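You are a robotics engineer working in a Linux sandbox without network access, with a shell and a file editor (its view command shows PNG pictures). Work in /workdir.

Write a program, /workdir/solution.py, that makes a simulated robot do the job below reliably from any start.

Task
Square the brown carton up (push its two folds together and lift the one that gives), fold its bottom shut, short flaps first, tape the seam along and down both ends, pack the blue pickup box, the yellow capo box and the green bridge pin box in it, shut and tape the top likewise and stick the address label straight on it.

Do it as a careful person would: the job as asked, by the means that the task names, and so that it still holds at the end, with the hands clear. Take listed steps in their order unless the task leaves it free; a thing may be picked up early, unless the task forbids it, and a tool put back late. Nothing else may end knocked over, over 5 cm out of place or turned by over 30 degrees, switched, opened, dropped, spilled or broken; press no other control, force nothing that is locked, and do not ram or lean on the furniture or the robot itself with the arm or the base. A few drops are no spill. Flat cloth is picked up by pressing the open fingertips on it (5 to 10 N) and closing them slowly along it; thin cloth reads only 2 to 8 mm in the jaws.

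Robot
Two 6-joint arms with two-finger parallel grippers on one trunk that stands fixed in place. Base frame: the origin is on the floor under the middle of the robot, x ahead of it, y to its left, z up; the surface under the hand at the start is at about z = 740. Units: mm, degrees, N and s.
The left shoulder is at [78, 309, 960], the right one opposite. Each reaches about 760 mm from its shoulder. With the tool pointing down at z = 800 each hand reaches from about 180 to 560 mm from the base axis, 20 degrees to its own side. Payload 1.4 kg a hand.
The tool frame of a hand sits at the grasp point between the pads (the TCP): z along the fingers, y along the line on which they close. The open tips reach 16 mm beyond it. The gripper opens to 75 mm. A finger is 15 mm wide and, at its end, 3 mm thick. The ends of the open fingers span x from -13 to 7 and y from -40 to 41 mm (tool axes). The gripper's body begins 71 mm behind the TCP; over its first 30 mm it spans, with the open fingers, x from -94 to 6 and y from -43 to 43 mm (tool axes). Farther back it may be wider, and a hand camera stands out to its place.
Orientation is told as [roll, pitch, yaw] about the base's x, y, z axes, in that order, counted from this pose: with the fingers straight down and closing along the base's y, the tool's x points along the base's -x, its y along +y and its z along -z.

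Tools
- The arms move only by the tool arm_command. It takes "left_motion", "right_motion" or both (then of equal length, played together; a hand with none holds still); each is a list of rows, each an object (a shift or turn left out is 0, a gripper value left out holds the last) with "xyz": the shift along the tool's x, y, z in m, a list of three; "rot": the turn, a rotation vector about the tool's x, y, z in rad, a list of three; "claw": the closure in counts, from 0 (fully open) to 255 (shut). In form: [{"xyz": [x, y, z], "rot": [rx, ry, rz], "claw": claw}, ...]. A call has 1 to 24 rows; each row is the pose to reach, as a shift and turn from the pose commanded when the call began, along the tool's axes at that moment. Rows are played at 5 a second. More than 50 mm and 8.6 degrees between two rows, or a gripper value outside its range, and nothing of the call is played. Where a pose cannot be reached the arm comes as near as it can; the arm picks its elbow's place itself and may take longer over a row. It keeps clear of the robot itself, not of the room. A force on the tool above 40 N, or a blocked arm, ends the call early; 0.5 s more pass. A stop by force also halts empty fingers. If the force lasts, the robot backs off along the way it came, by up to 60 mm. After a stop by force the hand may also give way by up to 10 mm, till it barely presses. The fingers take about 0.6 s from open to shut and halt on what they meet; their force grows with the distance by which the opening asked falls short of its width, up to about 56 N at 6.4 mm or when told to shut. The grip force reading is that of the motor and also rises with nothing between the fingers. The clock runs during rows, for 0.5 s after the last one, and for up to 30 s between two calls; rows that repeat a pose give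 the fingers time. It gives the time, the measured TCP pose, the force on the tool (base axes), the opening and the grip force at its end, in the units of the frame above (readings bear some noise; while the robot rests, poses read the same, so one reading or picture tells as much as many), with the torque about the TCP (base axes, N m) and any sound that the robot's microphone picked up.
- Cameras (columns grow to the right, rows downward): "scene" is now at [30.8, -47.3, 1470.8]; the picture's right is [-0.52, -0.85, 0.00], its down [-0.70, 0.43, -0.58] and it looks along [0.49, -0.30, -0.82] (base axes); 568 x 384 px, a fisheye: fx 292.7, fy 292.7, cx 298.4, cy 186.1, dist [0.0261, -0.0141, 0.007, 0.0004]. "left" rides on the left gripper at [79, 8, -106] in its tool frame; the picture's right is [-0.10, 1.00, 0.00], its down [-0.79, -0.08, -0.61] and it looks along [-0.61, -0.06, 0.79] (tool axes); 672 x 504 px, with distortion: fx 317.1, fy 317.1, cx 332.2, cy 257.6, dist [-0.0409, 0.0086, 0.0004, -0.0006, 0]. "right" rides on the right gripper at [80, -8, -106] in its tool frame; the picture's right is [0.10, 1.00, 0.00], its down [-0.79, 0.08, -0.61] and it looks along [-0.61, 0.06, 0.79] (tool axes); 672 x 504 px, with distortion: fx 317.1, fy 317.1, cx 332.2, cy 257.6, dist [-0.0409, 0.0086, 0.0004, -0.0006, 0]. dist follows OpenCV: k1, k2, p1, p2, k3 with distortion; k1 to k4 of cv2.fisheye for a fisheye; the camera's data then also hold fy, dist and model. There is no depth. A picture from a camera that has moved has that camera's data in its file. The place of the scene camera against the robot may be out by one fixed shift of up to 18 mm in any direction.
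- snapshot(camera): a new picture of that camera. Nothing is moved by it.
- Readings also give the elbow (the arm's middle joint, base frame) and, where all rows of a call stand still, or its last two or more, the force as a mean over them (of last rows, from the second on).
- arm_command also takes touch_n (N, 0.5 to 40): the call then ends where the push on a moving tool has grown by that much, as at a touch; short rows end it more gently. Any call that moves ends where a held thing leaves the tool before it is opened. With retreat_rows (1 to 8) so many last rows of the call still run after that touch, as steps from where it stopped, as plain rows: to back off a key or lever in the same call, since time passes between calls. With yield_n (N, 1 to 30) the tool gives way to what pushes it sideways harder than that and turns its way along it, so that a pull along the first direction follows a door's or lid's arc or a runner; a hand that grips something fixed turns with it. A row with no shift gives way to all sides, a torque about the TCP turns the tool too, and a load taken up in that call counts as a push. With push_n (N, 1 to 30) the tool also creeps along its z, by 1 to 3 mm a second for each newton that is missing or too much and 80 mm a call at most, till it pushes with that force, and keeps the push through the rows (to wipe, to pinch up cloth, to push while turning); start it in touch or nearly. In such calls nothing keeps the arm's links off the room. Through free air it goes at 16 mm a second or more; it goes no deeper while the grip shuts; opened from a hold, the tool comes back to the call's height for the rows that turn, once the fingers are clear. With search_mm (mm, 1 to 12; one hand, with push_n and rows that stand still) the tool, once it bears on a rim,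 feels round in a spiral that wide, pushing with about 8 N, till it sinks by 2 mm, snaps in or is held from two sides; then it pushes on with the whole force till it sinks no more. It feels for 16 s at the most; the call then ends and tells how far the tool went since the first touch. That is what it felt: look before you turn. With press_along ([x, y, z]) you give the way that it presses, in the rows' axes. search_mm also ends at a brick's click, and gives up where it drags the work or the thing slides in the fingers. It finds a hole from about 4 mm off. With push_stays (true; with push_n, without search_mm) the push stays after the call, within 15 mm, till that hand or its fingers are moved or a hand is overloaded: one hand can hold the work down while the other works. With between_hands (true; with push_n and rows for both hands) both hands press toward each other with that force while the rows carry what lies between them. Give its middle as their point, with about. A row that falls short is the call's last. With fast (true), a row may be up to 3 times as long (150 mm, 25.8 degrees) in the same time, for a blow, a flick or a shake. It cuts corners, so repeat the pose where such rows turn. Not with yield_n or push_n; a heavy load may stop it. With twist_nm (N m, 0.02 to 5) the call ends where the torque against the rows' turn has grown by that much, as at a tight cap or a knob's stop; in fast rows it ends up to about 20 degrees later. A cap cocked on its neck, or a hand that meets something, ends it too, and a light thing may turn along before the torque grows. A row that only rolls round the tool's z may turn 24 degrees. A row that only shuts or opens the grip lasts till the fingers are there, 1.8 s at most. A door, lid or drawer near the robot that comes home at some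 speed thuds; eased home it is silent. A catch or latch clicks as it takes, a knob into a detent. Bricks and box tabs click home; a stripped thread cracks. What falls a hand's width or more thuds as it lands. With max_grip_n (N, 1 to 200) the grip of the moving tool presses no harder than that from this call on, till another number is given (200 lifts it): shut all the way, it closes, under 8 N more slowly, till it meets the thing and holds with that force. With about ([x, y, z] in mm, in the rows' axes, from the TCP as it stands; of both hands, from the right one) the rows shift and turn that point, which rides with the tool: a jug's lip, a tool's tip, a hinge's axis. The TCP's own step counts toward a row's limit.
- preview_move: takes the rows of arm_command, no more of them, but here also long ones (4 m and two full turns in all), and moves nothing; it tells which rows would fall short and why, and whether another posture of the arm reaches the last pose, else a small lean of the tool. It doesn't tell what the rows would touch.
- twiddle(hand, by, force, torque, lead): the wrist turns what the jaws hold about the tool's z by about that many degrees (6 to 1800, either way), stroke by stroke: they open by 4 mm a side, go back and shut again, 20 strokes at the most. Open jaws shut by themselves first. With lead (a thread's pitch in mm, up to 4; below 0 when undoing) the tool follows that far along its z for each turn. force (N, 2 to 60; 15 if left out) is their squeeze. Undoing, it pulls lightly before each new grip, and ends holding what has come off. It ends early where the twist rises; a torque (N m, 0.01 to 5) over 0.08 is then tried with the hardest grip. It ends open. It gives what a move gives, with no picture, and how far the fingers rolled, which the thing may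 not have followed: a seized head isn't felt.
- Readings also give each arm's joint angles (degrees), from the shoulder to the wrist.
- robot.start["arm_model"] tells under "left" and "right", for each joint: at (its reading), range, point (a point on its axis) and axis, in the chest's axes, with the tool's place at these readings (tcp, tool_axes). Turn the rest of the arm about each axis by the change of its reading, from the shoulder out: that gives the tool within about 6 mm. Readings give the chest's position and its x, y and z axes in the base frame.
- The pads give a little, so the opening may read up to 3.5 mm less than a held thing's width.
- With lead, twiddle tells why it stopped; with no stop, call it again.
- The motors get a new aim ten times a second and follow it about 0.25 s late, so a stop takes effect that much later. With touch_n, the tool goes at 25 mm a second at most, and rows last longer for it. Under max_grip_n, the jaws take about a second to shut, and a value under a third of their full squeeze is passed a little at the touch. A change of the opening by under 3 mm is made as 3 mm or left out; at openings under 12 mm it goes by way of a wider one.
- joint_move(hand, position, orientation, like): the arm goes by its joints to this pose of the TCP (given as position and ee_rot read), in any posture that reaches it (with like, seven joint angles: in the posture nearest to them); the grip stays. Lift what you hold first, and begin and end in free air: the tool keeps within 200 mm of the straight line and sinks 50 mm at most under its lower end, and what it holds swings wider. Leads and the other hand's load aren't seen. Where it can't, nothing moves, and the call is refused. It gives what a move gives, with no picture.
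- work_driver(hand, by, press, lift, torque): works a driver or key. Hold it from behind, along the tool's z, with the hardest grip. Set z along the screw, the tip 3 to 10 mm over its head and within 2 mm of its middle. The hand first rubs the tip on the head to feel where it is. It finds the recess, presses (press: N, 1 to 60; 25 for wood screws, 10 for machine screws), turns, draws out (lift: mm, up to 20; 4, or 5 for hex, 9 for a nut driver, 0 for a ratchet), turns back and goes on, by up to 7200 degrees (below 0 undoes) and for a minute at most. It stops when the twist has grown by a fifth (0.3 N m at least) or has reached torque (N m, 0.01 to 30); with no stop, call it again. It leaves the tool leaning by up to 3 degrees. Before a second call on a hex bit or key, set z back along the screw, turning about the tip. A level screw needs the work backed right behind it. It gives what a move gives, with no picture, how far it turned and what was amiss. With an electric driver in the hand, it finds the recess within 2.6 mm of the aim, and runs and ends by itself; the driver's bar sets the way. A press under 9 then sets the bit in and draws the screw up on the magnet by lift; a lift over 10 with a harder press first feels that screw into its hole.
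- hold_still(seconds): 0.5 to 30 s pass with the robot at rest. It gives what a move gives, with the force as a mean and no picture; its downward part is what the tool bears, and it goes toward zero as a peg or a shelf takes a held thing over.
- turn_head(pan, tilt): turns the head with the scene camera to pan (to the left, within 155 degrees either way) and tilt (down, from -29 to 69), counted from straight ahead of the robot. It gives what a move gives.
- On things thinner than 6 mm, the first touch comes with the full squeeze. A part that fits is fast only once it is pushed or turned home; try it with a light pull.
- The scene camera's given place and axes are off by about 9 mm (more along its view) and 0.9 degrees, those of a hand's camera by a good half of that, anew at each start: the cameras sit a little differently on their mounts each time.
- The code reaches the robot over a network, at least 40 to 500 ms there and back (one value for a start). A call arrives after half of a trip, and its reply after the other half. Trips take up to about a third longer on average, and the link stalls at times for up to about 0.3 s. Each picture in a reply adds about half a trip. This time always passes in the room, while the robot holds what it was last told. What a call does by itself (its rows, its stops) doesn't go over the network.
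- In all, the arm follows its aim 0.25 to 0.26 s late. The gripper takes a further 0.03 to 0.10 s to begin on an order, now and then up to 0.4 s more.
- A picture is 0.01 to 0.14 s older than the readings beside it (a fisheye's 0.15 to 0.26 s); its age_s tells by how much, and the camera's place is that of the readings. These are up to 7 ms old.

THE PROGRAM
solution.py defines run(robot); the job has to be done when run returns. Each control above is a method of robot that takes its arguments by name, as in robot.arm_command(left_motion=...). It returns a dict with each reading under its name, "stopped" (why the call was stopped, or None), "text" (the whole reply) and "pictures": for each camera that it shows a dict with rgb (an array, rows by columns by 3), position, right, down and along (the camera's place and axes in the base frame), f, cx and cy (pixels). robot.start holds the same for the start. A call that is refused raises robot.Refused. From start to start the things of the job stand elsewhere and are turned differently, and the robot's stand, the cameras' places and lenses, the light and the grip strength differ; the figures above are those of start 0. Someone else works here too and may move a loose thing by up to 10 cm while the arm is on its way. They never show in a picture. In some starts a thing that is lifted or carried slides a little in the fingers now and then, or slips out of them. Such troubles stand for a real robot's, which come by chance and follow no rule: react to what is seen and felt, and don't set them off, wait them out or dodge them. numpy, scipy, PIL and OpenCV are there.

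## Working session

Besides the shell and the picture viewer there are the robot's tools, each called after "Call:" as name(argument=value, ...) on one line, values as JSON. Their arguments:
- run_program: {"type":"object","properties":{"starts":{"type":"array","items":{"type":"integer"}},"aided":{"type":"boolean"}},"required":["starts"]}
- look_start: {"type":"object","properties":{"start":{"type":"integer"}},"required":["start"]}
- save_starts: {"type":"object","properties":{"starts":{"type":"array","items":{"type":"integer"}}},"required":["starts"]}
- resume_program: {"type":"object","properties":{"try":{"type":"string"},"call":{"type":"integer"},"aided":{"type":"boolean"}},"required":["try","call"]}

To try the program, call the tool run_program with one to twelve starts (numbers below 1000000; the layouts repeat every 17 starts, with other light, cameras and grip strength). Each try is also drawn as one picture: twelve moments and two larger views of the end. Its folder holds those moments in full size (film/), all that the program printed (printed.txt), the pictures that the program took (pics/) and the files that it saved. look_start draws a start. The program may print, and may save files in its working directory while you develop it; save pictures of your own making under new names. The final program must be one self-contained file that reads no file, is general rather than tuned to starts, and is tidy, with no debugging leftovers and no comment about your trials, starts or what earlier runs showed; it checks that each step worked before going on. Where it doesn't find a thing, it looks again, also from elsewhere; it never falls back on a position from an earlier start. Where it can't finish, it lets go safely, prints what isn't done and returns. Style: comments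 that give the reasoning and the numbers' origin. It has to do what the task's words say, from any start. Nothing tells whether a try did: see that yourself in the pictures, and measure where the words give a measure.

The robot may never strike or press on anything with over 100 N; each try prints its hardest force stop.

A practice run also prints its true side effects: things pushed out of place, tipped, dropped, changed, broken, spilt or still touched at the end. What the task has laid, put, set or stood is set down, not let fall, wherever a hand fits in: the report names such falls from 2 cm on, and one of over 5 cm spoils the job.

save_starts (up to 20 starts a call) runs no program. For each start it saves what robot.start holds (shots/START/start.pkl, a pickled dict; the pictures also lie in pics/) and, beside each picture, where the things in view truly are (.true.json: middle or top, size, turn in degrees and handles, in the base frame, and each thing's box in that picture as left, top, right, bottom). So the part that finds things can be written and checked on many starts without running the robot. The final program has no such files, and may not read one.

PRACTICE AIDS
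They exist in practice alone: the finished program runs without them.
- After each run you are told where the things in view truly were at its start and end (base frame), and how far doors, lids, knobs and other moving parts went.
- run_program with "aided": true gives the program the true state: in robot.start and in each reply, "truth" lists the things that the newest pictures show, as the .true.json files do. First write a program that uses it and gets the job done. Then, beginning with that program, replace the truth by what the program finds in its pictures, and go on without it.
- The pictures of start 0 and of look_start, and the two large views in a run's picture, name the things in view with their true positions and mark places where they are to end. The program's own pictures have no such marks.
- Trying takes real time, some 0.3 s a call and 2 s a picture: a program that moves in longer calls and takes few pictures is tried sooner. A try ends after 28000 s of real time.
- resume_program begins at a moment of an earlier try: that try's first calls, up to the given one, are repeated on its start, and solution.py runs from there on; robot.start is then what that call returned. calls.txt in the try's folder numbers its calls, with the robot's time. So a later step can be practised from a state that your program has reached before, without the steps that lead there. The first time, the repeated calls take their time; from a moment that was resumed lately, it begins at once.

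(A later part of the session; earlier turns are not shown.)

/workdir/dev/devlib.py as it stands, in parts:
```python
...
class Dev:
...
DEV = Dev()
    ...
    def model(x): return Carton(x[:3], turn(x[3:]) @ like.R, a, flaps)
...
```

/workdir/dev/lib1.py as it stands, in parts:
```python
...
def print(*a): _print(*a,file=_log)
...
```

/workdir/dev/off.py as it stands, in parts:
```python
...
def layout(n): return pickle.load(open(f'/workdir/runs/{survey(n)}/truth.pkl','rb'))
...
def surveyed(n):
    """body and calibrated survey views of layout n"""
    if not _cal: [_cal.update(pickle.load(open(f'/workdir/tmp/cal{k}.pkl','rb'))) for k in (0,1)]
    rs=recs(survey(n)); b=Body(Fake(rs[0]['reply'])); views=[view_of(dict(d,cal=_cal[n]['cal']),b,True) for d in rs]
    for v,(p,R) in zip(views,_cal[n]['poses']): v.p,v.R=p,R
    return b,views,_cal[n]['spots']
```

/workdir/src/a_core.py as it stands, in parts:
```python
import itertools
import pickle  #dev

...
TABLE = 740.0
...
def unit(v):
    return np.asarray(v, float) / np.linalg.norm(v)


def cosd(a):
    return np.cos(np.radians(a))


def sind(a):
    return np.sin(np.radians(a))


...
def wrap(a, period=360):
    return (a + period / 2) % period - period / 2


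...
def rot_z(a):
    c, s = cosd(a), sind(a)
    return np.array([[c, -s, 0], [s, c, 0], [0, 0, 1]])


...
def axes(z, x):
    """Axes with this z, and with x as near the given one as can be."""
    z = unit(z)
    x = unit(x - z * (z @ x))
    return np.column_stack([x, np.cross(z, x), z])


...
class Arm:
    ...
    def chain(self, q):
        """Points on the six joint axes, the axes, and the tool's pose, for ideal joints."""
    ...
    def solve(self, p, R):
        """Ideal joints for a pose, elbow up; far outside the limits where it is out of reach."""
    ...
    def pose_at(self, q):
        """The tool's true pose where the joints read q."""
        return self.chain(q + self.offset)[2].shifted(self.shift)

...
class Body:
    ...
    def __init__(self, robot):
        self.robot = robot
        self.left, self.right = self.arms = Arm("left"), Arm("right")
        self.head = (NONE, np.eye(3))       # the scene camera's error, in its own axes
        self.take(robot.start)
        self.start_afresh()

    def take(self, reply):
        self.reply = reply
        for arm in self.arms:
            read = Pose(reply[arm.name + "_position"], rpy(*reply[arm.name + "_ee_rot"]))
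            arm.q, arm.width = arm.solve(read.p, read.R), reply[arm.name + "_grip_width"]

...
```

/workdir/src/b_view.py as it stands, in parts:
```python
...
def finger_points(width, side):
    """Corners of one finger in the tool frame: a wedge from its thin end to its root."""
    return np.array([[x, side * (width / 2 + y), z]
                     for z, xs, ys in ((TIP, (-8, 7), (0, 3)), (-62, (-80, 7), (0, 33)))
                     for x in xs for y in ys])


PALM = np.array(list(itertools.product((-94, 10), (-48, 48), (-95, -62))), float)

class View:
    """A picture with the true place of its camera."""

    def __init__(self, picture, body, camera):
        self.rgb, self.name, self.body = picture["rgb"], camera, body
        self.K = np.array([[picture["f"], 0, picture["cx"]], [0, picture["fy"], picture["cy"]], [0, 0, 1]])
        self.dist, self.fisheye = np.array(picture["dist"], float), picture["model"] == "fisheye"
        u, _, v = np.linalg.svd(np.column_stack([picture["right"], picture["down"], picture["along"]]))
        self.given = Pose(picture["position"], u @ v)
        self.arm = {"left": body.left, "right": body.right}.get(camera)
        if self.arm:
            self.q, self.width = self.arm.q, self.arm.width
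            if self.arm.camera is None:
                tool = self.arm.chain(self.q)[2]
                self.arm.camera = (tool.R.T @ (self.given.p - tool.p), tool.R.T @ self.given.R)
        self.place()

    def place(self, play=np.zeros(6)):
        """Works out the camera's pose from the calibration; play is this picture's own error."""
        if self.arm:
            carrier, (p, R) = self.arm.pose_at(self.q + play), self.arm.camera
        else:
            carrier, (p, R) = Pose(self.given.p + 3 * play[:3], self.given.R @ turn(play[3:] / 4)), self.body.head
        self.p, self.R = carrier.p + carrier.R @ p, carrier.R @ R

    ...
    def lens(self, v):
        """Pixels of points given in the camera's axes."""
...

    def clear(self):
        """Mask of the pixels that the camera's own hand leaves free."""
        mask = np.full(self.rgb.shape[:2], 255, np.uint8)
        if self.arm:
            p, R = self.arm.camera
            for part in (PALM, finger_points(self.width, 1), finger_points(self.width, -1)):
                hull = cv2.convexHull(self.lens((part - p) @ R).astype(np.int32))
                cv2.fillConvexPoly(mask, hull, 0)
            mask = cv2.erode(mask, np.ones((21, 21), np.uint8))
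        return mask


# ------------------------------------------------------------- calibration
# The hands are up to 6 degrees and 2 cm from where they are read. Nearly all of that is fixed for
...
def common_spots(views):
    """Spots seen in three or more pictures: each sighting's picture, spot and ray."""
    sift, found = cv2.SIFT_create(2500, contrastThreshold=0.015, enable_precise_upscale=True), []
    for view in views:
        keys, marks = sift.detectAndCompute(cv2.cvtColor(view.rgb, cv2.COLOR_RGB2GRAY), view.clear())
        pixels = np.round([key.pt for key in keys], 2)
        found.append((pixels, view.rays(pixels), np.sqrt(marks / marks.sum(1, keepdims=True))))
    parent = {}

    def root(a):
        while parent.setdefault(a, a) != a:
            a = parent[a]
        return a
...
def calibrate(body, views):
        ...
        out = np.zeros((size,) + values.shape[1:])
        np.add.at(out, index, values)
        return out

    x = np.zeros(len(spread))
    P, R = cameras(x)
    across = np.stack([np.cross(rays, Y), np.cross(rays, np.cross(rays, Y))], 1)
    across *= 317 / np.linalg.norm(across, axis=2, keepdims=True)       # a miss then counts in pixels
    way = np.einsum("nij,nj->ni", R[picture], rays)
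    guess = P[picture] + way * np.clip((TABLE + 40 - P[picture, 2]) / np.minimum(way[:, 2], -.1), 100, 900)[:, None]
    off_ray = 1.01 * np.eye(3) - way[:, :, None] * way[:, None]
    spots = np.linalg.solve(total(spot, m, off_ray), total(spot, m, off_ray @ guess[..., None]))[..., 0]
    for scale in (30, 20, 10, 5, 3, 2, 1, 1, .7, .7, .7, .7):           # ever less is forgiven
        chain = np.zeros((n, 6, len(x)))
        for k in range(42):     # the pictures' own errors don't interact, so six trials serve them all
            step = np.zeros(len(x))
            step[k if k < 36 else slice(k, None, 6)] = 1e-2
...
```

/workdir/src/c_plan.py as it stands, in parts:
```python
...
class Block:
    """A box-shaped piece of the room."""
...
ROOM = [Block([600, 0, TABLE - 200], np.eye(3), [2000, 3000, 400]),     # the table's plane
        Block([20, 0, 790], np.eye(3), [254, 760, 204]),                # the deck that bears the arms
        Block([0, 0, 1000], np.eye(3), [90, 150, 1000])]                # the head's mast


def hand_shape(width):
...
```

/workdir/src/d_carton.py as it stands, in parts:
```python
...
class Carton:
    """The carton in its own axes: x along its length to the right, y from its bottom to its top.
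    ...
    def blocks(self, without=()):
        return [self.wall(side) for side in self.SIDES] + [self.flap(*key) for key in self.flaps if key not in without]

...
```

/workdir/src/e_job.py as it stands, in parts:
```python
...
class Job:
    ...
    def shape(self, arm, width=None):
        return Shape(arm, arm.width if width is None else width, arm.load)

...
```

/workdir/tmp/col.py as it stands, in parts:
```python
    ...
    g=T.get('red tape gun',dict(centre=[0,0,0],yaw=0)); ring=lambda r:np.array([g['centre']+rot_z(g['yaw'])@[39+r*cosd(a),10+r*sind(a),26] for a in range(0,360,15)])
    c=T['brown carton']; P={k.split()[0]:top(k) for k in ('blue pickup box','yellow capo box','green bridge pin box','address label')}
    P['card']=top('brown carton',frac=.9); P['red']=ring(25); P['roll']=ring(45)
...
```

View /workdir/tmp/m.jpg

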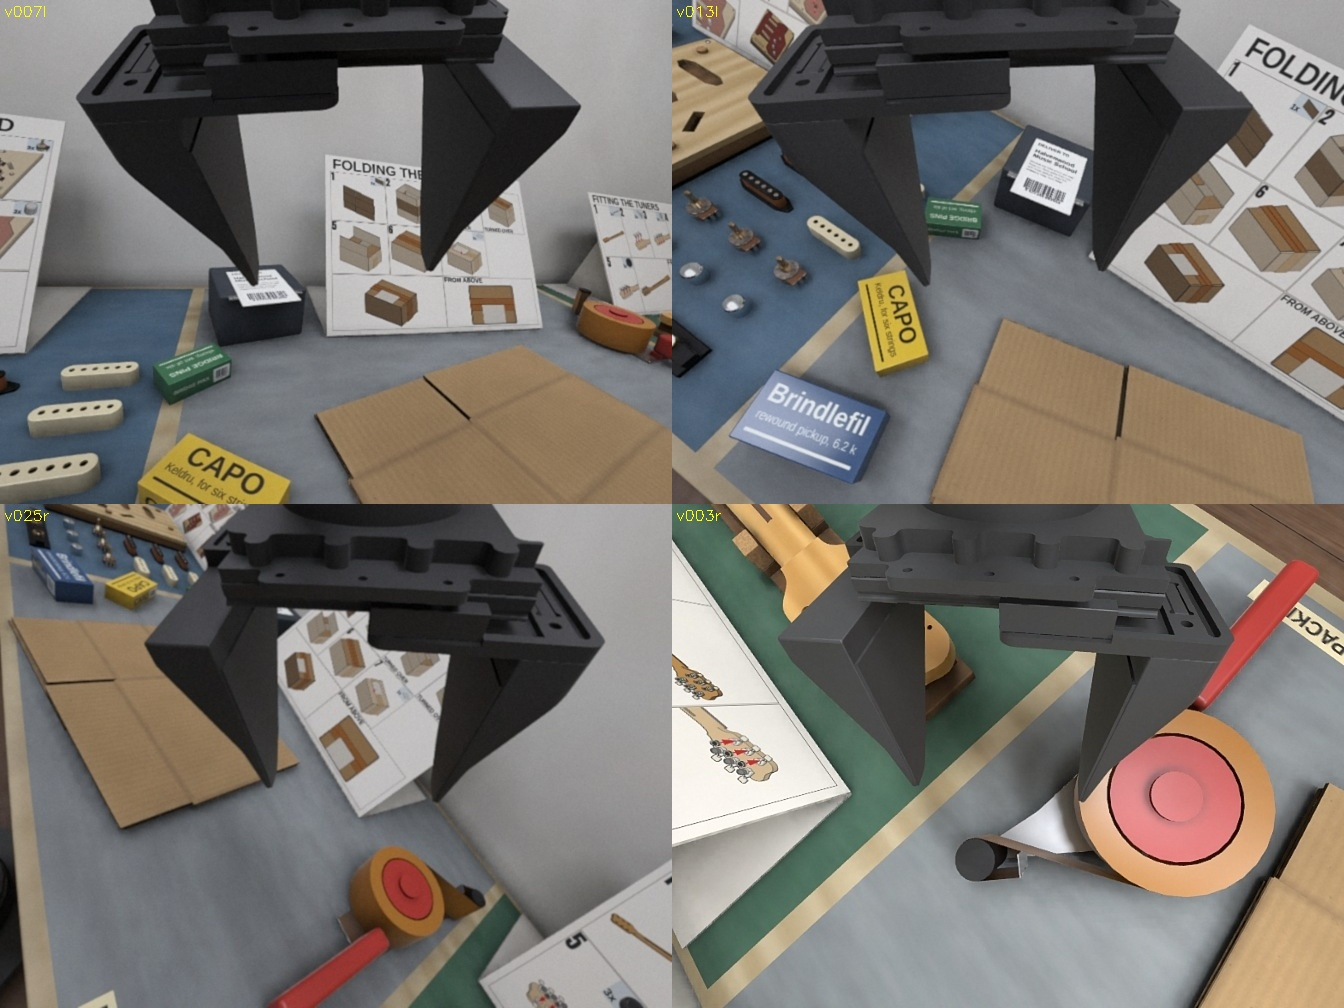

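```bash
cd /workdir; python - <<'EOF'
s=open('src/b_view.py').read()
old=s[s.index("        self.arm = {\"left\": body.left"):s.index("    def place(self")]
new='''        self.arm = {"left": body.left, "right": body.right}.get(camera)
        self.postures = [(arm, arm.q, arm.width) for arm in body.arms]
        self.paints = {}
        if self.arm:
            self.q = self.arm.q
            if self.arm.camera is None:
                tool = self.arm.chain(self.q)[2]
                self.arm.camera = (tool.R.T @ (self.given.p - tool.p), tool.R.T @ self.given.R)
        self.place()

'''
s=s.replace(old,new)
old=s[s.index("    def clear(self):"):s.index("# ------------------------------------------------------------- calibration")]
new='''    @functools.cached_property
    def clear(self):
        """Mask of the pixels that the robot's arms leave free."""
        mask = np.full(self.rgb.shape[:2], 255, np.uint8)
        for arm, q, width in self.postures:
            tool, joints = arm.pose_at(q), arm.chain(q + arm.offset)[0] + arm.shift
            parts = [tool.p + part @ tool.R.T for part in (PALM, finger_points(width, 1), finger_points(width, -1))]
            if arm is not self.arm:
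                limbs = [(*joints[k:k + 2], 42) for k in range(4)] + [
                    (tool.p + tool.R @ [-44, 0, -100], joints[4], 42), (tool.p + tool.R @ [84, 0, -116], joints[4], 26),
                    (joints[4], joints[4] - 75 * arm.side * arm.chain(q + arm.offset)[1][4], 40)]
                parts += [np.vstack([a + (b - a) * t + radius * BALL for t in ends]) for a, b, radius in limbs
                          for ends in ((0, 0.5), (0.5, 1))]
            for part in parts:
                v = (part - self.p) @ self.R
                if (v[:, 2] > 0.3 * np.linalg.norm(v, axis=1)).any():
                    cv2.fillConvexPoly(mask, cv2.convexHull(self.lens(v).astype(np.int32)), 0)
        return cv2.erode(mask, np.ones((15, 15) if self.arm else (5, 5), np.uint8))

    def sees(self, points, blocks=()):
        """Which of the points are in the picture, and hidden neither by the robot nor by the blocks."""
        v = (points - self.p) @ self.R
        pixels = self.lens(v)
        free = (sample(self.clear, pixels) == 255) & (v[..., 2] > 0.45 * np.linalg.norm(v, axis=-1))
        return free & (reach_into(self.p, points, [DECK, *blocks]) > -1.5)

    @functools.cached_property
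    def colours(self):
        """Hue (degrees), saturation and lightness of each pixel, against the room's grey."""
        logs = np.log(cv2.GaussianBlur(self.rgb.astype(np.float32), (0, 0), 0.8) + 4)
        tint = logs[..., ::2] - logs[..., 1:2]
        usable = (self.clear > 0) & (self.rgb[..., 1] > 40) & (self.rgb.max(2) < 250)
        some, levels, grey = tint[usable][::7], logs[..., 1][usable][::7], self.body.greys.get(self.name)
        if grey is None:
            grey = np.zeros(2)
            for within in (0.3, 0.15, 0.1):
                near = np.linalg.norm(some - grey, axis=1) < within
                grey = np.median(some[near], 0)
            grey = self.body.greys[self.name] = np.r_[grey, np.median(levels[near])].astype(np.float32)
        red, blue = cv2.split(tint - grey[:2])
        return np.degrees(np.arctan2(blue, red)), np.hypot(red, blue), logs[..., 1] - grey[2]

    def paint(self, name):
        """How well, from 0 to 1, each pixel has this colour."""
        if name not in self.paints:
            hue, saturation, lightness = self.colours
            if name in PAINTS:
                middle, wide, strengths = PAINTS[name]
                fits = np.exp(-(wrap(hue - middle) / wide) ** 4) * np.interp(saturation, strengths, (0, 1, 1, 0))
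            else:
                fits = np.interp(lightness, (-0.9, 0.25), (0, 1)) * np.interp(saturation, (0.12, 0.25), (1, 0))
            self.paints[name] = fits.astype(np.float32)
        return self.paints[name]


'''
s=s.replace(old,new).replace("view.clear())","view.clear)")
s=s.replace('''

class View:
''','''BALL = np.array([unit(v) for v in itertools.product((-1, 0, 1), repeat=3) if any(v)])

# Hue, its tolerance, and the saturations at which a colour sets in, is full, and fades again. They are
# measured in the plane of log(red / green) and log(blue / green); sheen bleaches, and shade deepens them.
PAINTS = {"card": (-55, 17, (0.12, 0.24, 1.1, 1.5)), "tape": (-57, 17, (0.5, 0.62, 3, 4)),
          "red": (-8, 22, (0.25, 0.45, 3, 4)), "yellow": (-80, 14, (0.4, 0.6, 3, 4)),
          "green": (-146, 28, (0.12, 0.25, 3, 4)), "blue": (134, 28, (0.12, 0.3, 3, 4))}


def sample(image, pixels):
    """The picture's values at any array of pixels; 0 outside of it."""
    flat = np.asarray(pixels, np.float32).reshape(-1, 2)
    padded = np.vstack([flat, np.zeros((-len(flat) % 256 + 256, 2), np.float32)]).reshape(-1, 256, 2)
    values = cv2.remap(image, padded, None, cv2.INTER_LINEAR).reshape(-1, *image.shape[2:])
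    return values[:len(flat)].reshape(*np.shape(pixels)[:-1], *image.shape[2:])


def reach_into(eye, points, blocks):
    """How far beyond each point the ray from the eye first meets a block (mm; infinite if never)."""
    p, R, half = (np.array([getattr(block, k) for block in blocks]) for k in ("p", "R", "half"))
    way = points.reshape(-1, 3) - eye
    far = np.linalg.norm(way, axis=1)
    step = 1 / ((way / far[:, None]) @ R + 1e-12)
    middle, wide = ((p - eye)[:, None] @ R) * step, half[:, None] * abs(step)
    enter, leave = (middle - wide).max(2), (middle + wide).min(2)
    return (np.where((enter < leave) & (enter > 0), enter, np.inf).min(0) - far).reshape(points.shape[:-1])


class View:
''')
open('src/b_view.py','w').write(s)
s=open('src/a_core.py').read()
s=s.replace("import itertools\n","import functools\nimport itertools\n").replace("        self.take(robot.start)\n","        self.greys = {}                     # each camera's colour cast and brightness\n        self.take(robot.start)\n")
open('src/a_core.py','w').write(s)
s=open('src/c_plan.py').read()
s=s.replace('''# the head's mast
''','''# the head's mast
DECK = ROOM[1]
''')
open('src/c_plan.py','w').write(s)
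EOF
cat > tmp/mos.py <<'EOF'
from off import *
ims=[]
for n in map(int,sys.argv[1:]):
    b,views,spots=surveyed(n); sc=views[-1]
    xs,ys=np.arange(900,100,-2.),np.arange(500,-850,-2.); G=np.stack(np.meshgrid(xs,ys,[740.],indexing='ij'),-1)[:,:,0]
    st=[]
    for v in views:
        c=sample(v.rgb,v.pixels(G)).astype(np.float32); c[~v.sees(G)]=np.nan; st.append(c)
    m=np.nan_to_num(np.nanmedian(st,0)).astype(np.uint8).copy()
    for s in spots:
        if s[2]>752: cv2.circle(m,(int((500-s[1])/2),int((900-s[0])/2)),1,(255,0,255) if s[2]>800 else (0,255,255),-1)
    ims.append(m)
cv2.imwrite('/workdir/tmp/m.jpg',np.vstack([np.hstack(ims[i:i+2]) for i in range(0,len(ims),2)])[...,::-1])
v=views[-1].rgb.copy(); v[views[-1].clear==0]//=2
h=views[4].rgb.copy(); h[views[4].clear==0,0]=200
EOF
time dev/py tmp/mos.py 1 7 8 9
```

```text
real	0m13.584s
user	0m16.916s
sys	0m1.463s
```

View /workdir/tmp/m.jpg

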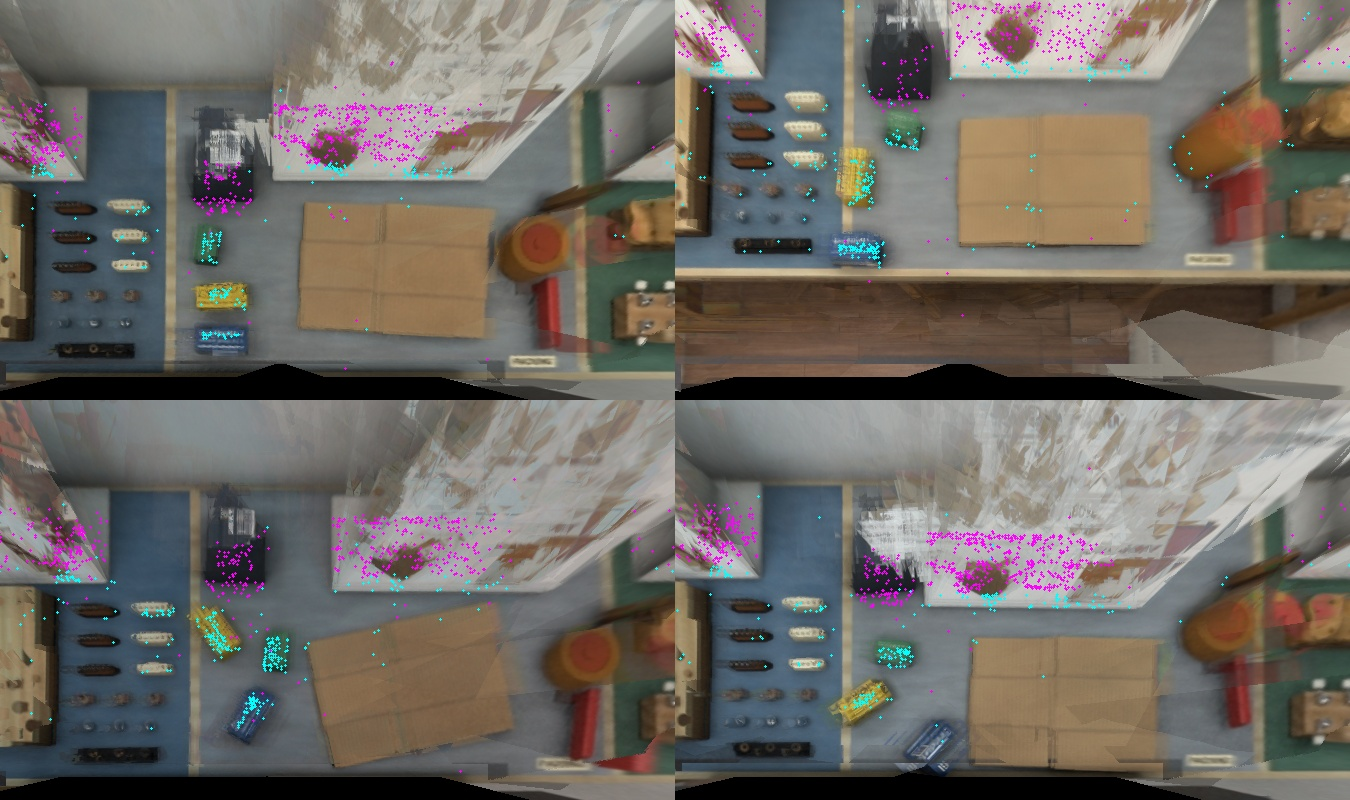

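```bash
cd /workdir; cat > src/c_sight.py <<'EOF'


# ------------------------------------------------------- fitting models to pictures

class Disc(Block):
    """A round face; what it hides is taken to be the square inside it."""

    def __init__(self, centre, R, radius):
        super().__init__(centre, R, [1.3 * radius, 1.3 * radius, 0.2])
        self.radius = radius


def contour(block, eye, step):
    """Points of a block's outline as seen from the eye, and the line's direction there, in its own axes."""
    if isinstance(block, Disc):
        angles = np.linspace(0, 360, int(7 * block.radius / step) + 4)[1:]
        return (block.radius * np.column_stack([cosd(angles), sind(angles), 0 * angles]),
                np.column_stack([-sind(angles), cosd(angles), 0 * angles]))
    eye, points, ways = (eye - block.p) @ block.R, [np.zeros((0, 3))], [np.zeros((0, 3))]
    for i, j, k in ((0, 1, 2), (1, 2, 0), (2, 0, 1)):
        n = int(2 * block.half[i] / step)
        for a, b in itertools.product((-1, 1), repeat=2) if n else ():
            if (a * eye[j] > block.half[j]) != (b * eye[k] > block.half[k]):     # just one of its faces shows
                line = np.zeros((n, 3))
                line[:, i], line[:, j], line[:, k] = (2 * np.arange(n) + 1) / n - 1, a, b
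                points.append(line * block.half)
                ways.append(np.eye(3)[[i] * n])
    return np.vstack(points), np.vstack(ways)


class Outline:
    """The points on the edges of some blocks that a view shows; rim marks those against the background."""

    def __init__(self, view, blocks, others, step, only=None):
        chosen = range(len(blocks)) if only is None else [only]
        found = [contour(blocks[k], view.p, step) for k in chosen]
        self.view, self.block = view, np.repeat(chosen, [len(local) for local, _ in found])
        self.local, way = (np.vstack(part) for part in zip(*found))
        points = self.points(blocks)
        keep = view.sees(points, [*blocks, *others])
        self.block, self.local, way, points = self.block[keep], self.local[keep], way[keep], points[keep]
        p, R = np.array([b.p for b in blocks])[self.block], np.array([b.R for b in blocks])[self.block]
        out = np.cross(np.einsum("nij,nj->ni", R, way), points - view.p)
        out *= (np.sign((out * (points - p)).sum(1)) / np.linalg.norm(out, axis=1))[:, None]
        self.rim = np.isinf(reach_into(view.p, points + 2.5 * out, blocks))
        self.pixels = view.pixels(points)
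        along = view.pixels(points + np.einsum("nij,nj->ni", R, way)) - self.pixels
        normal = along[:, ::-1] * [1, -1] / np.linalg.norm(along, axis=1, keepdims=True)
        self.normal = normal * np.sign((normal * (view.pixels(points + out) - self.pixels)).sum(1, keepdims=True))

    def points(self, blocks):
        p, R = np.array([b.p for b in blocks])[self.block], np.array([b.R for b in blocks])[self.block]
        return p + np.einsum("nij,nj->ni", R, self.local)

    def shifts(self, blocks):
        """By how many pixels the edges move outward if the blocks are placed so."""
        return ((self.view.pixels(self.points(blocks)) - self.pixels) * self.normal).sum(1)

    def edges(self, paints, reach, most=5):
        """The likeliest edges across each point: how far out they are (pixels), and their merit (0 to 1)."""
        across = np.arange(-reach - 4, reach + 5)
        line = self.pixels[:, None] + across[:, None] * self.normal[:, None]
        colour = sum(sample(self.view.rgb.astype(np.float32), line + k * self.normal[:, None, ::-1] * [1, -1])
                     for k in (-1.5, 0, 1.5)) / 3
        slope = np.linalg.norm(colour[:, 2:] - colour[:, :-2], axis=2) / 2
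        slope, before, after = slope[:, 3:-3], slope[:, 2:-4], slope[:, 4:-2]
        level = colour.mean(2)
        contrast = (slope / (10 + (level[:, 2:-6] + level[:, 6:-2]) / 2)) ** 2
        paint = np.choose(self.block[:, None] % len(paints), [sample(self.view.paint(name), line) for name in paints])
        inside, outside = np.maximum(paint[:, :-8], paint[:, 2:-6]), np.minimum(paint[:, 6:-2], paint[:, 8:])
        fits = np.where(self.rim[:, None], 0.2 * inside + 0.8 * np.maximum(inside - outside, 0), 0.5 * inside) + 0.05
        # Grain and the flutes' stripes make slopes of 2 % a pixel; a true edge has 5 % or more.
        merit = (slope >= before) * (slope > after) * fits * contrast / (contrast + 0.05 ** 2)
        merit *= sample(self.view.clear, line[:, 4:-4]) == 255
        where = across[4:-4] + (after - before) / (2 * np.maximum(2 * slope - before - after, 1e-6))
        best = np.argsort(-merit, axis=1)[:, :most]
        return np.take_along_axis(np.clip(where, -reach, reach), best, 1), np.take_along_axis(merit, best, 1)


STRAY = 0.04    # the merit of "no edge here": weaker edges count for little


def fit(model, x, spread, views, paints, others=(), step=9.0):
    """The parameters at which a model's blocks agree best with the edges in the views.

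    spread is how far they may be from x. Also returns the share of its rim that is then seen, from 0 to 1.
    """
    x, spread, n = np.array(x, float), np.array(spread, float), len(x)
    first, chance = x, np.random.default_rng(0)
    for share, starts in ((1, 24), (0.25, 6), (0.05, 1)):
        blocks = model(x)
        outlines = [o for o in (Outline(view, blocks, others, step) for view in views) if len(o.block) > 3]
        if not outlines:
            return x, 0.0
        trials = [model(x + 0.01 * change) for change in np.diag(spread)]
        rates, found = [], []
        for k, outline in enumerate(outlines):
            # Each picture may be out by about a pixel of its own.
            rate = np.zeros((len(outline.block), n + 2 * len(outlines)))
            rate[:, :n] = np.column_stack([outline.shifts(trial) for trial in trials]) / 0.01
            rate[:, n + 2 * k:n + 2 * k + 2] = outline.normal * (0.8 if outline.view.arm else 0.5)
            rates.append(rate)
            wide = np.percentile(np.linalg.norm(rate[:, :n], axis=1), 80)
            found.append(outline.edges(paints, int(min(4 + 2 * share * wide, 60))))
        rate, (where, merit) = np.vstack(rates), (np.vstack(part) for part in zip(*found))
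        prior = np.r_[(first - x) / spread, np.zeros(2 * len(outlines))]
        moves = np.zeros((starts, len(prior)))
        moves[1:, :n] = chance.normal(0, 0.9 * share, (starts - 1, n))
        loose = share * np.linalg.norm(rate[:, :n], axis=1)
        for part in (0.5, 0.35, 0.25, 0.17, 0.12, 0.08, 0.05, 0.03, 0.01, 0, 0):   # expectation maximisation, ever stricter
            blur = (part * loose) ** 2 + 0.8 ** 2
            miss = where - (moves @ rate.T)[..., None]
            belief = merit * np.exp(-miss ** 2 / (2 * blur[:, None]))
            total = STRAY + belief.sum(2)
            weight = 0.2 / (blur * total)       # neighbouring points err alike, so five count as one
            normal = (rate.T * (weight * belief.sum(2))[:, None]) @ rate + np.eye(len(prior))
            moves = np.linalg.solve(normal, ((weight * (belief * where).sum(2)) @ rate + prior)[..., None])[..., 0]
        best = np.argmax(0.2 * np.log(total).sum(1) - ((moves - prior) ** 2).sum(1) / 2)
        x = x + spread * moves[best, :n]
    rim = np.concatenate([outline.rim for outline in outlines])
    DEV.fitted = outlines, moves[best, n:].reshape(-1, 2), total[best] > 0.2, np.sqrt(np.diag(np.linalg.inv(normal[best])))[:n] * spread  #dev
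    return x, (total[best][rim] > 0.2).sum() / (rim.sum() + 4)


def from_above(views, paint, height, low, high, others=(), step=5.0):
    """A map of a colour on a level plane, as the mean of the views; and the places of its cells."""
    cells = np.stack(np.meshgrid(*map(np.arange, low, high, (step, step)), [height], indexing="ij"), -1)[:, :, 0]
    seen = [view.sees(cells, others) for view in views]
    found = sum(sees * sample(view.paint(paint), view.pixels(cells)) for view, sees in zip(views, seen))
    return (found / np.maximum(sum(seen), 1)).astype(np.float32), cells


def candidates(views, paint, blocks, low, high, yaws, others=(), most=4, step=5.0):
    """Places (x, y, yaw) at which a colour fills the ground plan of some blocks, and ends round it."""
    reach = int(max(np.linalg.norm(block.p[:2]) + np.linalg.norm(block.half[:2]) for block in blocks) / step) + 6
    plan, cells = from_above(views, paint, blocks[0].p[2], np.subtract(low, step * reach), np.add(high, step * reach), others, step)
    grid, scores = np.stack(np.mgrid[-reach:reach + 1, -reach:reach + 1, :1], -1)[:, :, 0] * step, []
    for yaw in yaws:
        inside = np.any([(abs((grid @ rot_z(yaw) - block.p * [1, 1, 0]) @ block.R) <= block.half).all(2) for block in blocks], 0)
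        ring = cv2.dilate(inside.astype(np.uint8), np.ones((9, 9), np.uint8)) - inside
        scores.append(cv2.matchTemplate(plan, (inside / inside.sum() - ring / ring.sum()).astype(np.float32), cv2.TM_CCORR))
    scores, places = np.array(scores), []
    for _ in range(most):
        k, i, j = np.unravel_index(scores.argmax(), scores.shape)
        if scores[k, i, j] > 0.12:
            places.append([*cells[i + reach, j + reach, :2], yaws[k]])
        scores[max(k - 1, 0):k + 2, max(i - 4, 0):i + 5, max(j - 4, 0):j + 5] = -1
    return places
EOF
cat >> dev/devlib.py <<'EOF'
def overlay(scale=2, most=3, pad=25):
    """crops of the last fit: green = matched, red = not; big = rim"""
    outlines, own, ok, sd = DEV.fitted; ims = []; k = 0; order = np.argsort([-len(o.block) for o in outlines])[:most]
    for i, o in enumerate(outlines):
        good = ok[k:k + len(o.block)]; k += len(o.block)
        if i not in order: continue
        lo = np.maximum(o.pixels.min(0) - pad, 0).astype(int); hi = (o.pixels.max(0) + pad).astype(int)
        im = o.view.rgb[lo[1]:hi[1], lo[0]:hi[0]]; s = min(440 / im.shape[1], 330 / im.shape[0]); im = cv2.resize(im, None, fx=s, fy=s, interpolation=cv2.INTER_CUBIC)
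        for p, g, r in zip((o.pixels - lo + .5) * s - .5, good, o.rim): cv2.circle(im, tuple((p * 16).astype(int)), 24 if r else 10, (0, 255, 0) if g else (255, 0, 0), -1, cv2.LINE_AA, 4)
        if o.view.arm: im = im[::-1, ::-1]
        t = np.zeros((330, 440, 3), np.uint8); t[:im.shape[0], :im.shape[1]] = im[:330, :440]; ims.append(t)
    return np.hstack(ims + [np.zeros((330, 440, 3), np.uint8)] * (most - len(ims)))[..., ::-1]
EOF
cat > tmp/f1.py <<'EOF'
from off import *
BOXES={'blue pickup box':(100,52,36),'yellow capo box':(95,48,28),'green bridge pin box':(70,42,26)}
ims=[]
for n in map(int,sys.argv[1:]):
    b,views,spots=surveyed(n); T=layout(n); t0=time.time()
    flat=lambda x:Carton([x[0],x[1],743.5+x[3]],rot_z(x[2]),2).blocks()
    c=candidates(views[::3],'card',[Block([75,0,748],np.eye(3),[370,250,9])],(250,-400),(650,100),np.arange(-130,-49,6),most=2)
    x,q=max((fit(flat,[*p,0],[8,8,3,5],views,['card'],step=14) for p in c[:1]),key=lambda r:r[1]); t=T['brown carton']; off=x[:2]-t['centre'][:2]; dz=x[3]
    print(n,'carton',off,round(x[2]-t['yaw'],1),'dz',round(dz,1),round(q,2),DEV.fitted[3],round(time.time()-t0,1)); ims.append(overlay())
    for name,size in BOXES.items():
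        paint=name.split()[0]; t0=time.time()
        box=lambda x:[Block([x[0],x[1],TABLE+size[2]/2+x[3]],rot_z(x[2]),size)]
        c=candidates(views[::3],paint,box([0,0,0,dz]),(170,-150),(700,330),np.arange(0,180,12),most=2)
        r=[fit(box,[*p,dz],[6,6,6,3],views,[paint],step=7) for p in c]; x,q=max(r,key=lambda r:r[1]); t=T[name]
        print('    ',paint,x[:2]-t['centre'][:2]-off,round(wrap(x[2]-t['yaw'],180),1),'dz',round(x[3]-dz,1),np.round([a[1] for a in r],2).tolist(),round(time.time()-t0,1))
        fit(box,x,[2,2,2,2],views,[paint],step=7); ims.append(overlay())
cv2.imwrite('/workdir/tmp/m.jpg',np.vstack(ims[:4]))
EOF
export OMP_NUM_THREADS=1 OPENBLAS_NUM_THREADS=1; time dev/py tmp/f1.py 5 0 9
```

```text
5 carton [-9.1 -1.7] -0.6 dz 6.1 0.98 [0.2 0.2 0.  0.3] 1.7
     blue [2.5 0.9] -0.4 dz -1.1 [0.81, 0.33] 0.6
     yellow [2.7 0.4] -0.6 dz -1.9 [0.81, 0.81] 0.6
     green [ 2.8 -1. ] 0.0 dz -3.7 [0.85, 0.47] 0.7
0 carton [ 1.8 -4.4] 0.2 dz 1.4 0.95 [0.2 0.2 0.  0.3] 1.7
     blue [ 0.7 -0.5] -0.3 dz -1.9 [0.89, 0.44] 0.6
     yellow [ 1.2 -0.8] -0.6 dz -2.9 [0.87, 0.87] 0.6
     green [ 0.9 -1.1] 0.3 dz -3.2 [0.91, 0.9] 0.8
9 carton [-4.7  1.6] 0.5 dz 4.5 0.97 [0.2 0.2 0.  0.3] 1.6
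     blue [ 0.6 -0.6] 0.1 dz -1.6 [0.79, 0.32] 0.6
     yellow [0.6 0. ] -0.1 dz -1.7 [0.87, 0.86] 0.7
     green [ 0.6 -0.2] -0.3 dz -2.8 [0.93, 0.93] 0.8
real	0m13.307s
user	0m12.451s
sys	0m0.413s
```

View /workdir/tmp/m.jpg

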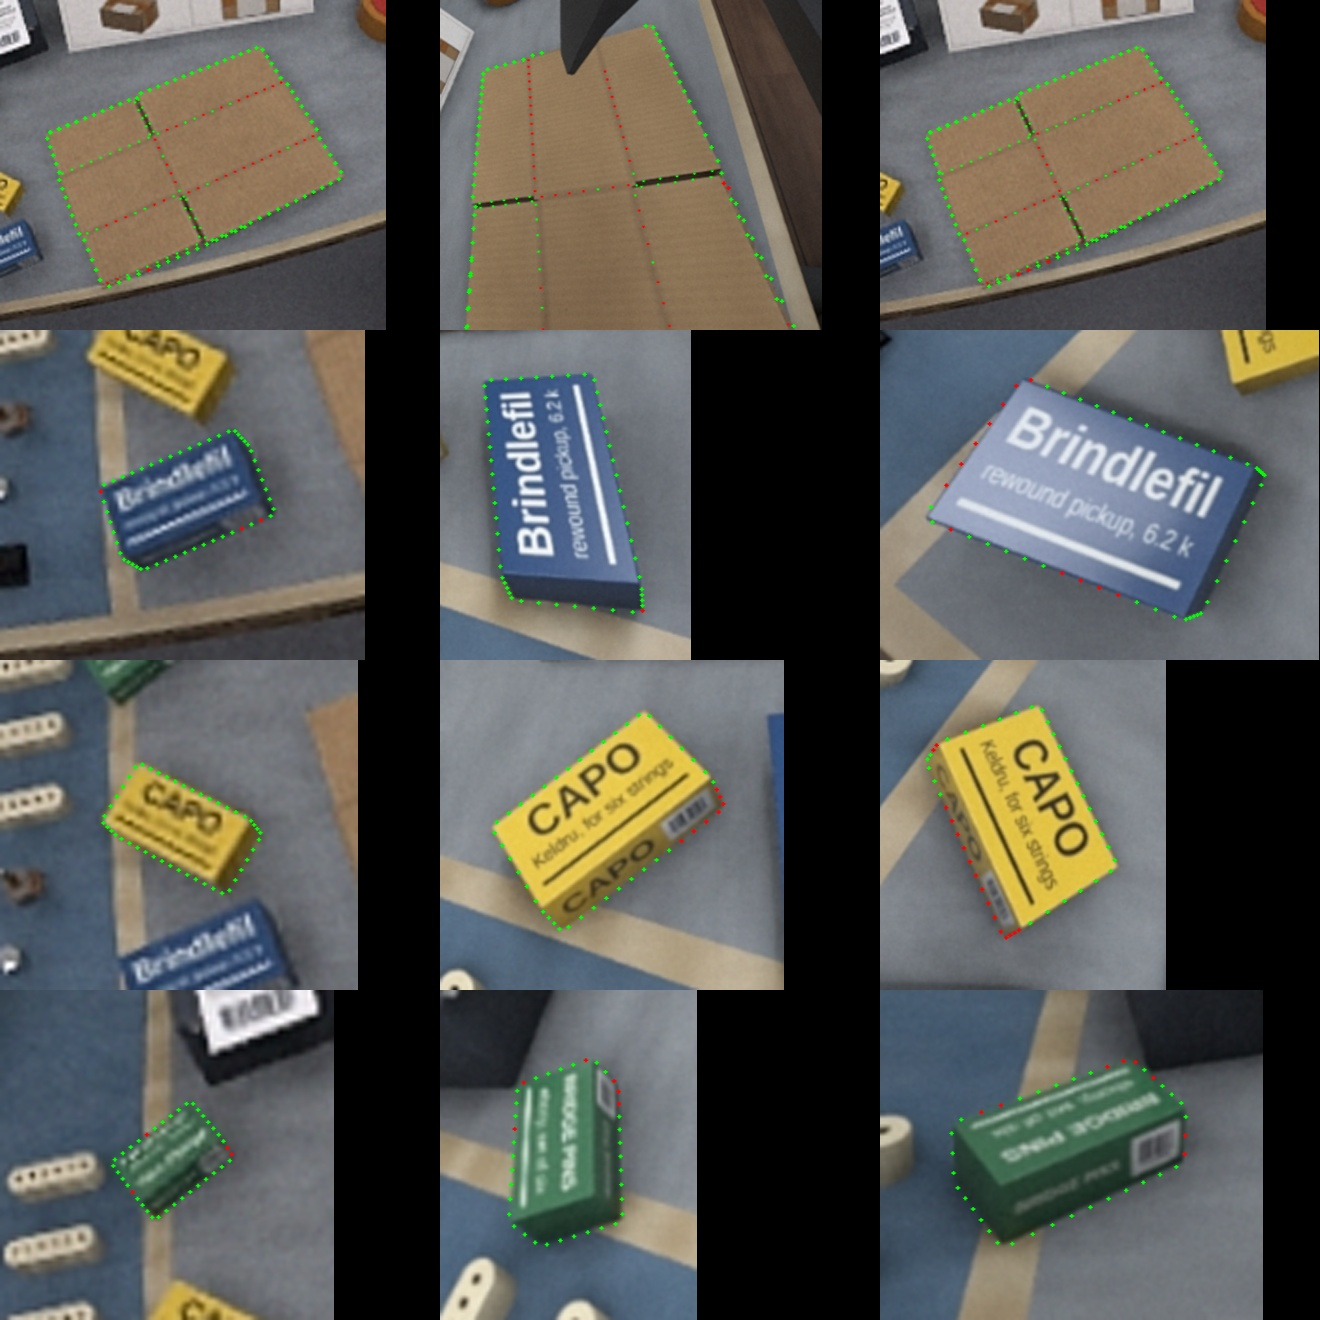

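```bash
cd /workdir; cat > tmp/f2.py <<'EOF'
from off import *
BOXES={'blue pickup box':(100,52,36),'yellow capo box':(95,48,28),'green bridge pin box':(70,42,26)}
for n in range(int(sys.argv[1]),17,2):
    b,views,spots=surveyed(n); T=layout(n); t=T['brown carton']
    def flat(x):
        bl=Carton([x[0],x[1],743.5+x[3]],rot_z(x[2]),2).blocks()
        for k in bl[4:]: k.half[1]+=x[4]
        for k in bl: k.half[0]+=x[5]
        return bl
    x,q=fit(flat,[*t['centre'][:2],t['yaw'],0,0,0],[8,8,3,5,2,2],views,['card'],step=14); off=x[:2]-t['centre'][:2]; dz=x[3]
    o=f'{n:2d} C {off} {x[2]-t["yaw"]:.1f} dz {dz:.1f} {x[4:]} q{q:.2f}'
    for name,size in BOXES.items():
        t=T[name]; box=lambda x:[Block([x[0],x[1],TABLE+size[2]/2+x[3]],rot_z(x[2]),np.array(size)+2*x[4])]
        x,q=fit(box,[*(t['centre'][:2]+off),t['yaw'],dz,0],[4,4,3,3,1],views,[name.split()[0]],step=7)
        o+=f' | {x[:2]-t["centre"][:2]-off} {x[2]-t["yaw"]:.1f} dz{x[3]-dz:.1f} d{x[4]:.1f}'
    t=T['address label']; lab=lambda x:[Block([x[0],x[1],815+x[3]],rot_z(x[2]),[76+2*x[4],114+2*x[5],.2])]
    x,q=fit(lab,[*(t['centre'][:2]+off),t['yaw'],dz,0,0],[4,4,3,3,1,1],views,['white'],step=7)
    o+=f' | L {x[:2]-t["centre"][:2]-off} {x[2]-t["yaw"]:.1f} dz{x[3]-dz:.1f} {x[4:]} q{q:.2f}'
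    print(o.replace('[ ','[').replace('  ',' '),flush=True)
EOF
export OMP_NUM_THREADS=1 OPENBLAS_NUM_THREADS=1; (dev/py tmp/f2.py 0 > tmp/o1 & dev/py tmp/f2.py 1 > tmp/o2; wait); cat tmp/o1 tmp/o2
```

```text
 0 C [1.7 -4.4] 0.2 dz 1.4 [0. 0.] q0.96 | [0.7 -0.5] -0.3 dz-1.9 d0.0 | [1.3 -0.7] -0.6 dz-2.9 d0.0 | [1.1 -1.1] 0.2 dz-3.4 d0.0 | L [-0.3 -1.9] -0.3 dz-2.6 [0. 0.] q1.00
 2 C [6.1 -4.1] -0.4 dz -3.2 [0. 0.] q0.96 | [1.7 0.1] -0.4 dz-1.3 d0.0 | [0.9 -0.9] -0.5 dz-2.0 d0.0 | [1.6 -0.7] -0.5 dz-3.1 d0.0 | L [-0.9 -1.6] -0.4 dz-3.1 [0. 0.] q0.99
 4 C [-10.7 -0.2] -0.5 dz 3.7 [0. 0.] q0.96 | [2.1 0.1] -0.1 dz-2.0 d0.0 | [1.4 -0.2] 0.3 dz-1.2 d0.0 | [1.3 -0.4] 0.1 dz-3.5 d0.0 | L [0.1 -1.9] 0.0 dz-2.7 [0. 0.] q0.99
 6 C [-5.9 -5.4] -0.2 dz 1.3 [0. 0.] q0.96 | [2.7 1.5] 0.1 dz-1.7 d0.0 | [2.9 1. ] -0.2 dz-3.0 d0.0 | [2.6 1.2] -0.2 dz-1.7 d0.0 | L [1.1 0.4] -0.2 dz-2.3 [0. 0.] q1.00
 8 C [-13.1  3.6] -0.1 dz 5.9 [0. 0.] q0.98 | [0.1 0.7] 0.1 dz-1.4 d0.0 | [0.5 0.8] 0.2 dz-3.4 d0.0 | [0.6 0.5] 0.0 dz-3.1 d0.0 | L [0.3 1.5] 0.5 dz-3.8 [0. 0.] q0.99
10 C [1.8 -5.3] -0.2 dz 1.6 [0. 0.] q0.94 | [0.5 1.1] -0.5 dz-2.4 d0.0 | [1.2 -0.7] -0.1 dz-2.3 d0.0 | [0.5 -0.6] -0.7 dz-2.9 d0.0 | L [-2. -1.7] -0.4 dz-1.0 [0. 0.] q0.99
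12 C [0.3 3.8] 0.8 dz -0.8 [0. 0.] q0.98 | [0.8 0.1] 0.1 dz-1.3 d0.0 | [1.3 -0.2] 0.0 dz-1.8 d0.0 | [1.2 0.3] -0.1 dz-2.7 d0.0 | L [-0.3 0.7] 0.1 dz-1.8 [0. 0.] q0.99
14 C [-12.9  2.2] 0.3 dz 1.8 [0. 0.] q0.99 | [2.1 0.1] 0.1 dz-1.4 d0.0 | [2.3 0.2] -0.4 dz-2.7 d0.0 | [1.8 0.1] 0.4 dz-4.3 d0.0 | L [0.5 -0. ] -0.5 dz-4.0 [0. 0.] q0.99
16 C [-4.9 -3.1] -0.1 dz 2.7 [0. 0.] q0.98 | [2.5 1.1] -0.8 dz-1.8 d0.0 | [1. 0.5] 0.1 dz-1.0 d0.0 | [1.7 0.6] -0.2 dz-1.5 d0.0 | L [-0.2 -1.6] -0.4 dz-1.5 [0. 0.] q0.99
 1 C [-7.5 4.1] -0.2 dz 0.7 [0. 0.] q0.98 | [1.3 0.4] 0.1 dz0.9 d0.0 | [1.5 0.5] -0.2 dz-0.0 d0.0 | [1.6 0.5] -0.2 dz-2.0 d0.0 | L [1.4 0.1] 0.0 dz-2.2 [0. 0.] q1.00
 3 C [10.3 10.3] 0.3 dz -1.4 [0. 0.] q0.97 | [-2.7 -2.1] 0.2 dz0.8 d0.0 | [-0.8 0.1] 0.5 dz-1.5 d0.0 | [-1.1 0.3] 0.2 dz-2.2 d0.0 | L [-3.  0.8] 0.2 dz-1.5 [0. 0.] q1.00
 5 C [-9.1 -1.7] -0.6 dz 6.1 [0. 0.] q0.98 | [2.4 0.8] -0.2 dz-0.8 d0.0 | [2.7 0.4] -0.6 dz-1.9 d0.0 | [2.7 -1.1] -0.1 dz-3.6 d0.0 | L [0.7 -2.8] -0.8 dz-3.2 [0. 0.] q0.99
 7 C [-2.  0.7] -0.6 dz 0.7 [0. 0.] q0.96 | [2.4 0.4] -0.4 dz1.3 d0.0 | [2.5 -0.4] -0.4 dz-0.8 d0.0 | [1. -1.] -0.5 dz-2.5 d0.0 | L [-0.2 -1.5] -0.3 dz-2.3 [0. 0.] q0.99
 9 C [-4.7 1.6] 0.5 dz 4.5 [0. 0.] q0.97 | [0.5 -0.6] 0.1 dz-1.6 d0.0 | [0.6 0. ] -0.1 dz-1.6 d0.0 | [0.6 -0.2] -0.3 dz-2.8 d0.0 | L [-0.2 -0.8] -0.3 dz-2.4 [0. 0.] q0.99
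11 C [-2.9 -4.5] -0.1 dz -2.4 [0. 0.] q0.97 | [0.6 0.2] -0.4 dz-1.8 d0.0 | [1.6 0.1] -0.3 dz-2.1 d0.0 | [0.8 -0.3] -0.3 dz-2.3 d0.0 | L [0.2 -0.5] -0.4 dz-1.3 [0. 0.] q1.00
13 C [-4.  0.2] -0.1 dz -1.3 [0. 0.] q0.97 | [0.5 -0.8] -0.7 dz-0.1 d0.0 | [0.1 -0.7] 0.1 dz-1.6 d0.0 | [-0.3 -1. ] -0.7 dz-0.9 d0.0 | L [-2.4 -1.8] -0.6 dz-1.1 [0. 0.] q0.99
15 C [-10.1 -0.9] -0.4 dz -2.3 [0. 0.] q0.95 | [1.9 0.5] 0.1 dz0.5 d0.0 | [1.5 0.7] 0.2 dz-0.7 d0.0 | [1.5 0.7] 0.3 dz-2.0 d0.0 | L [-0.8 -0.4] -0.0 dz-2.7 [0. 0.] q1.00
```

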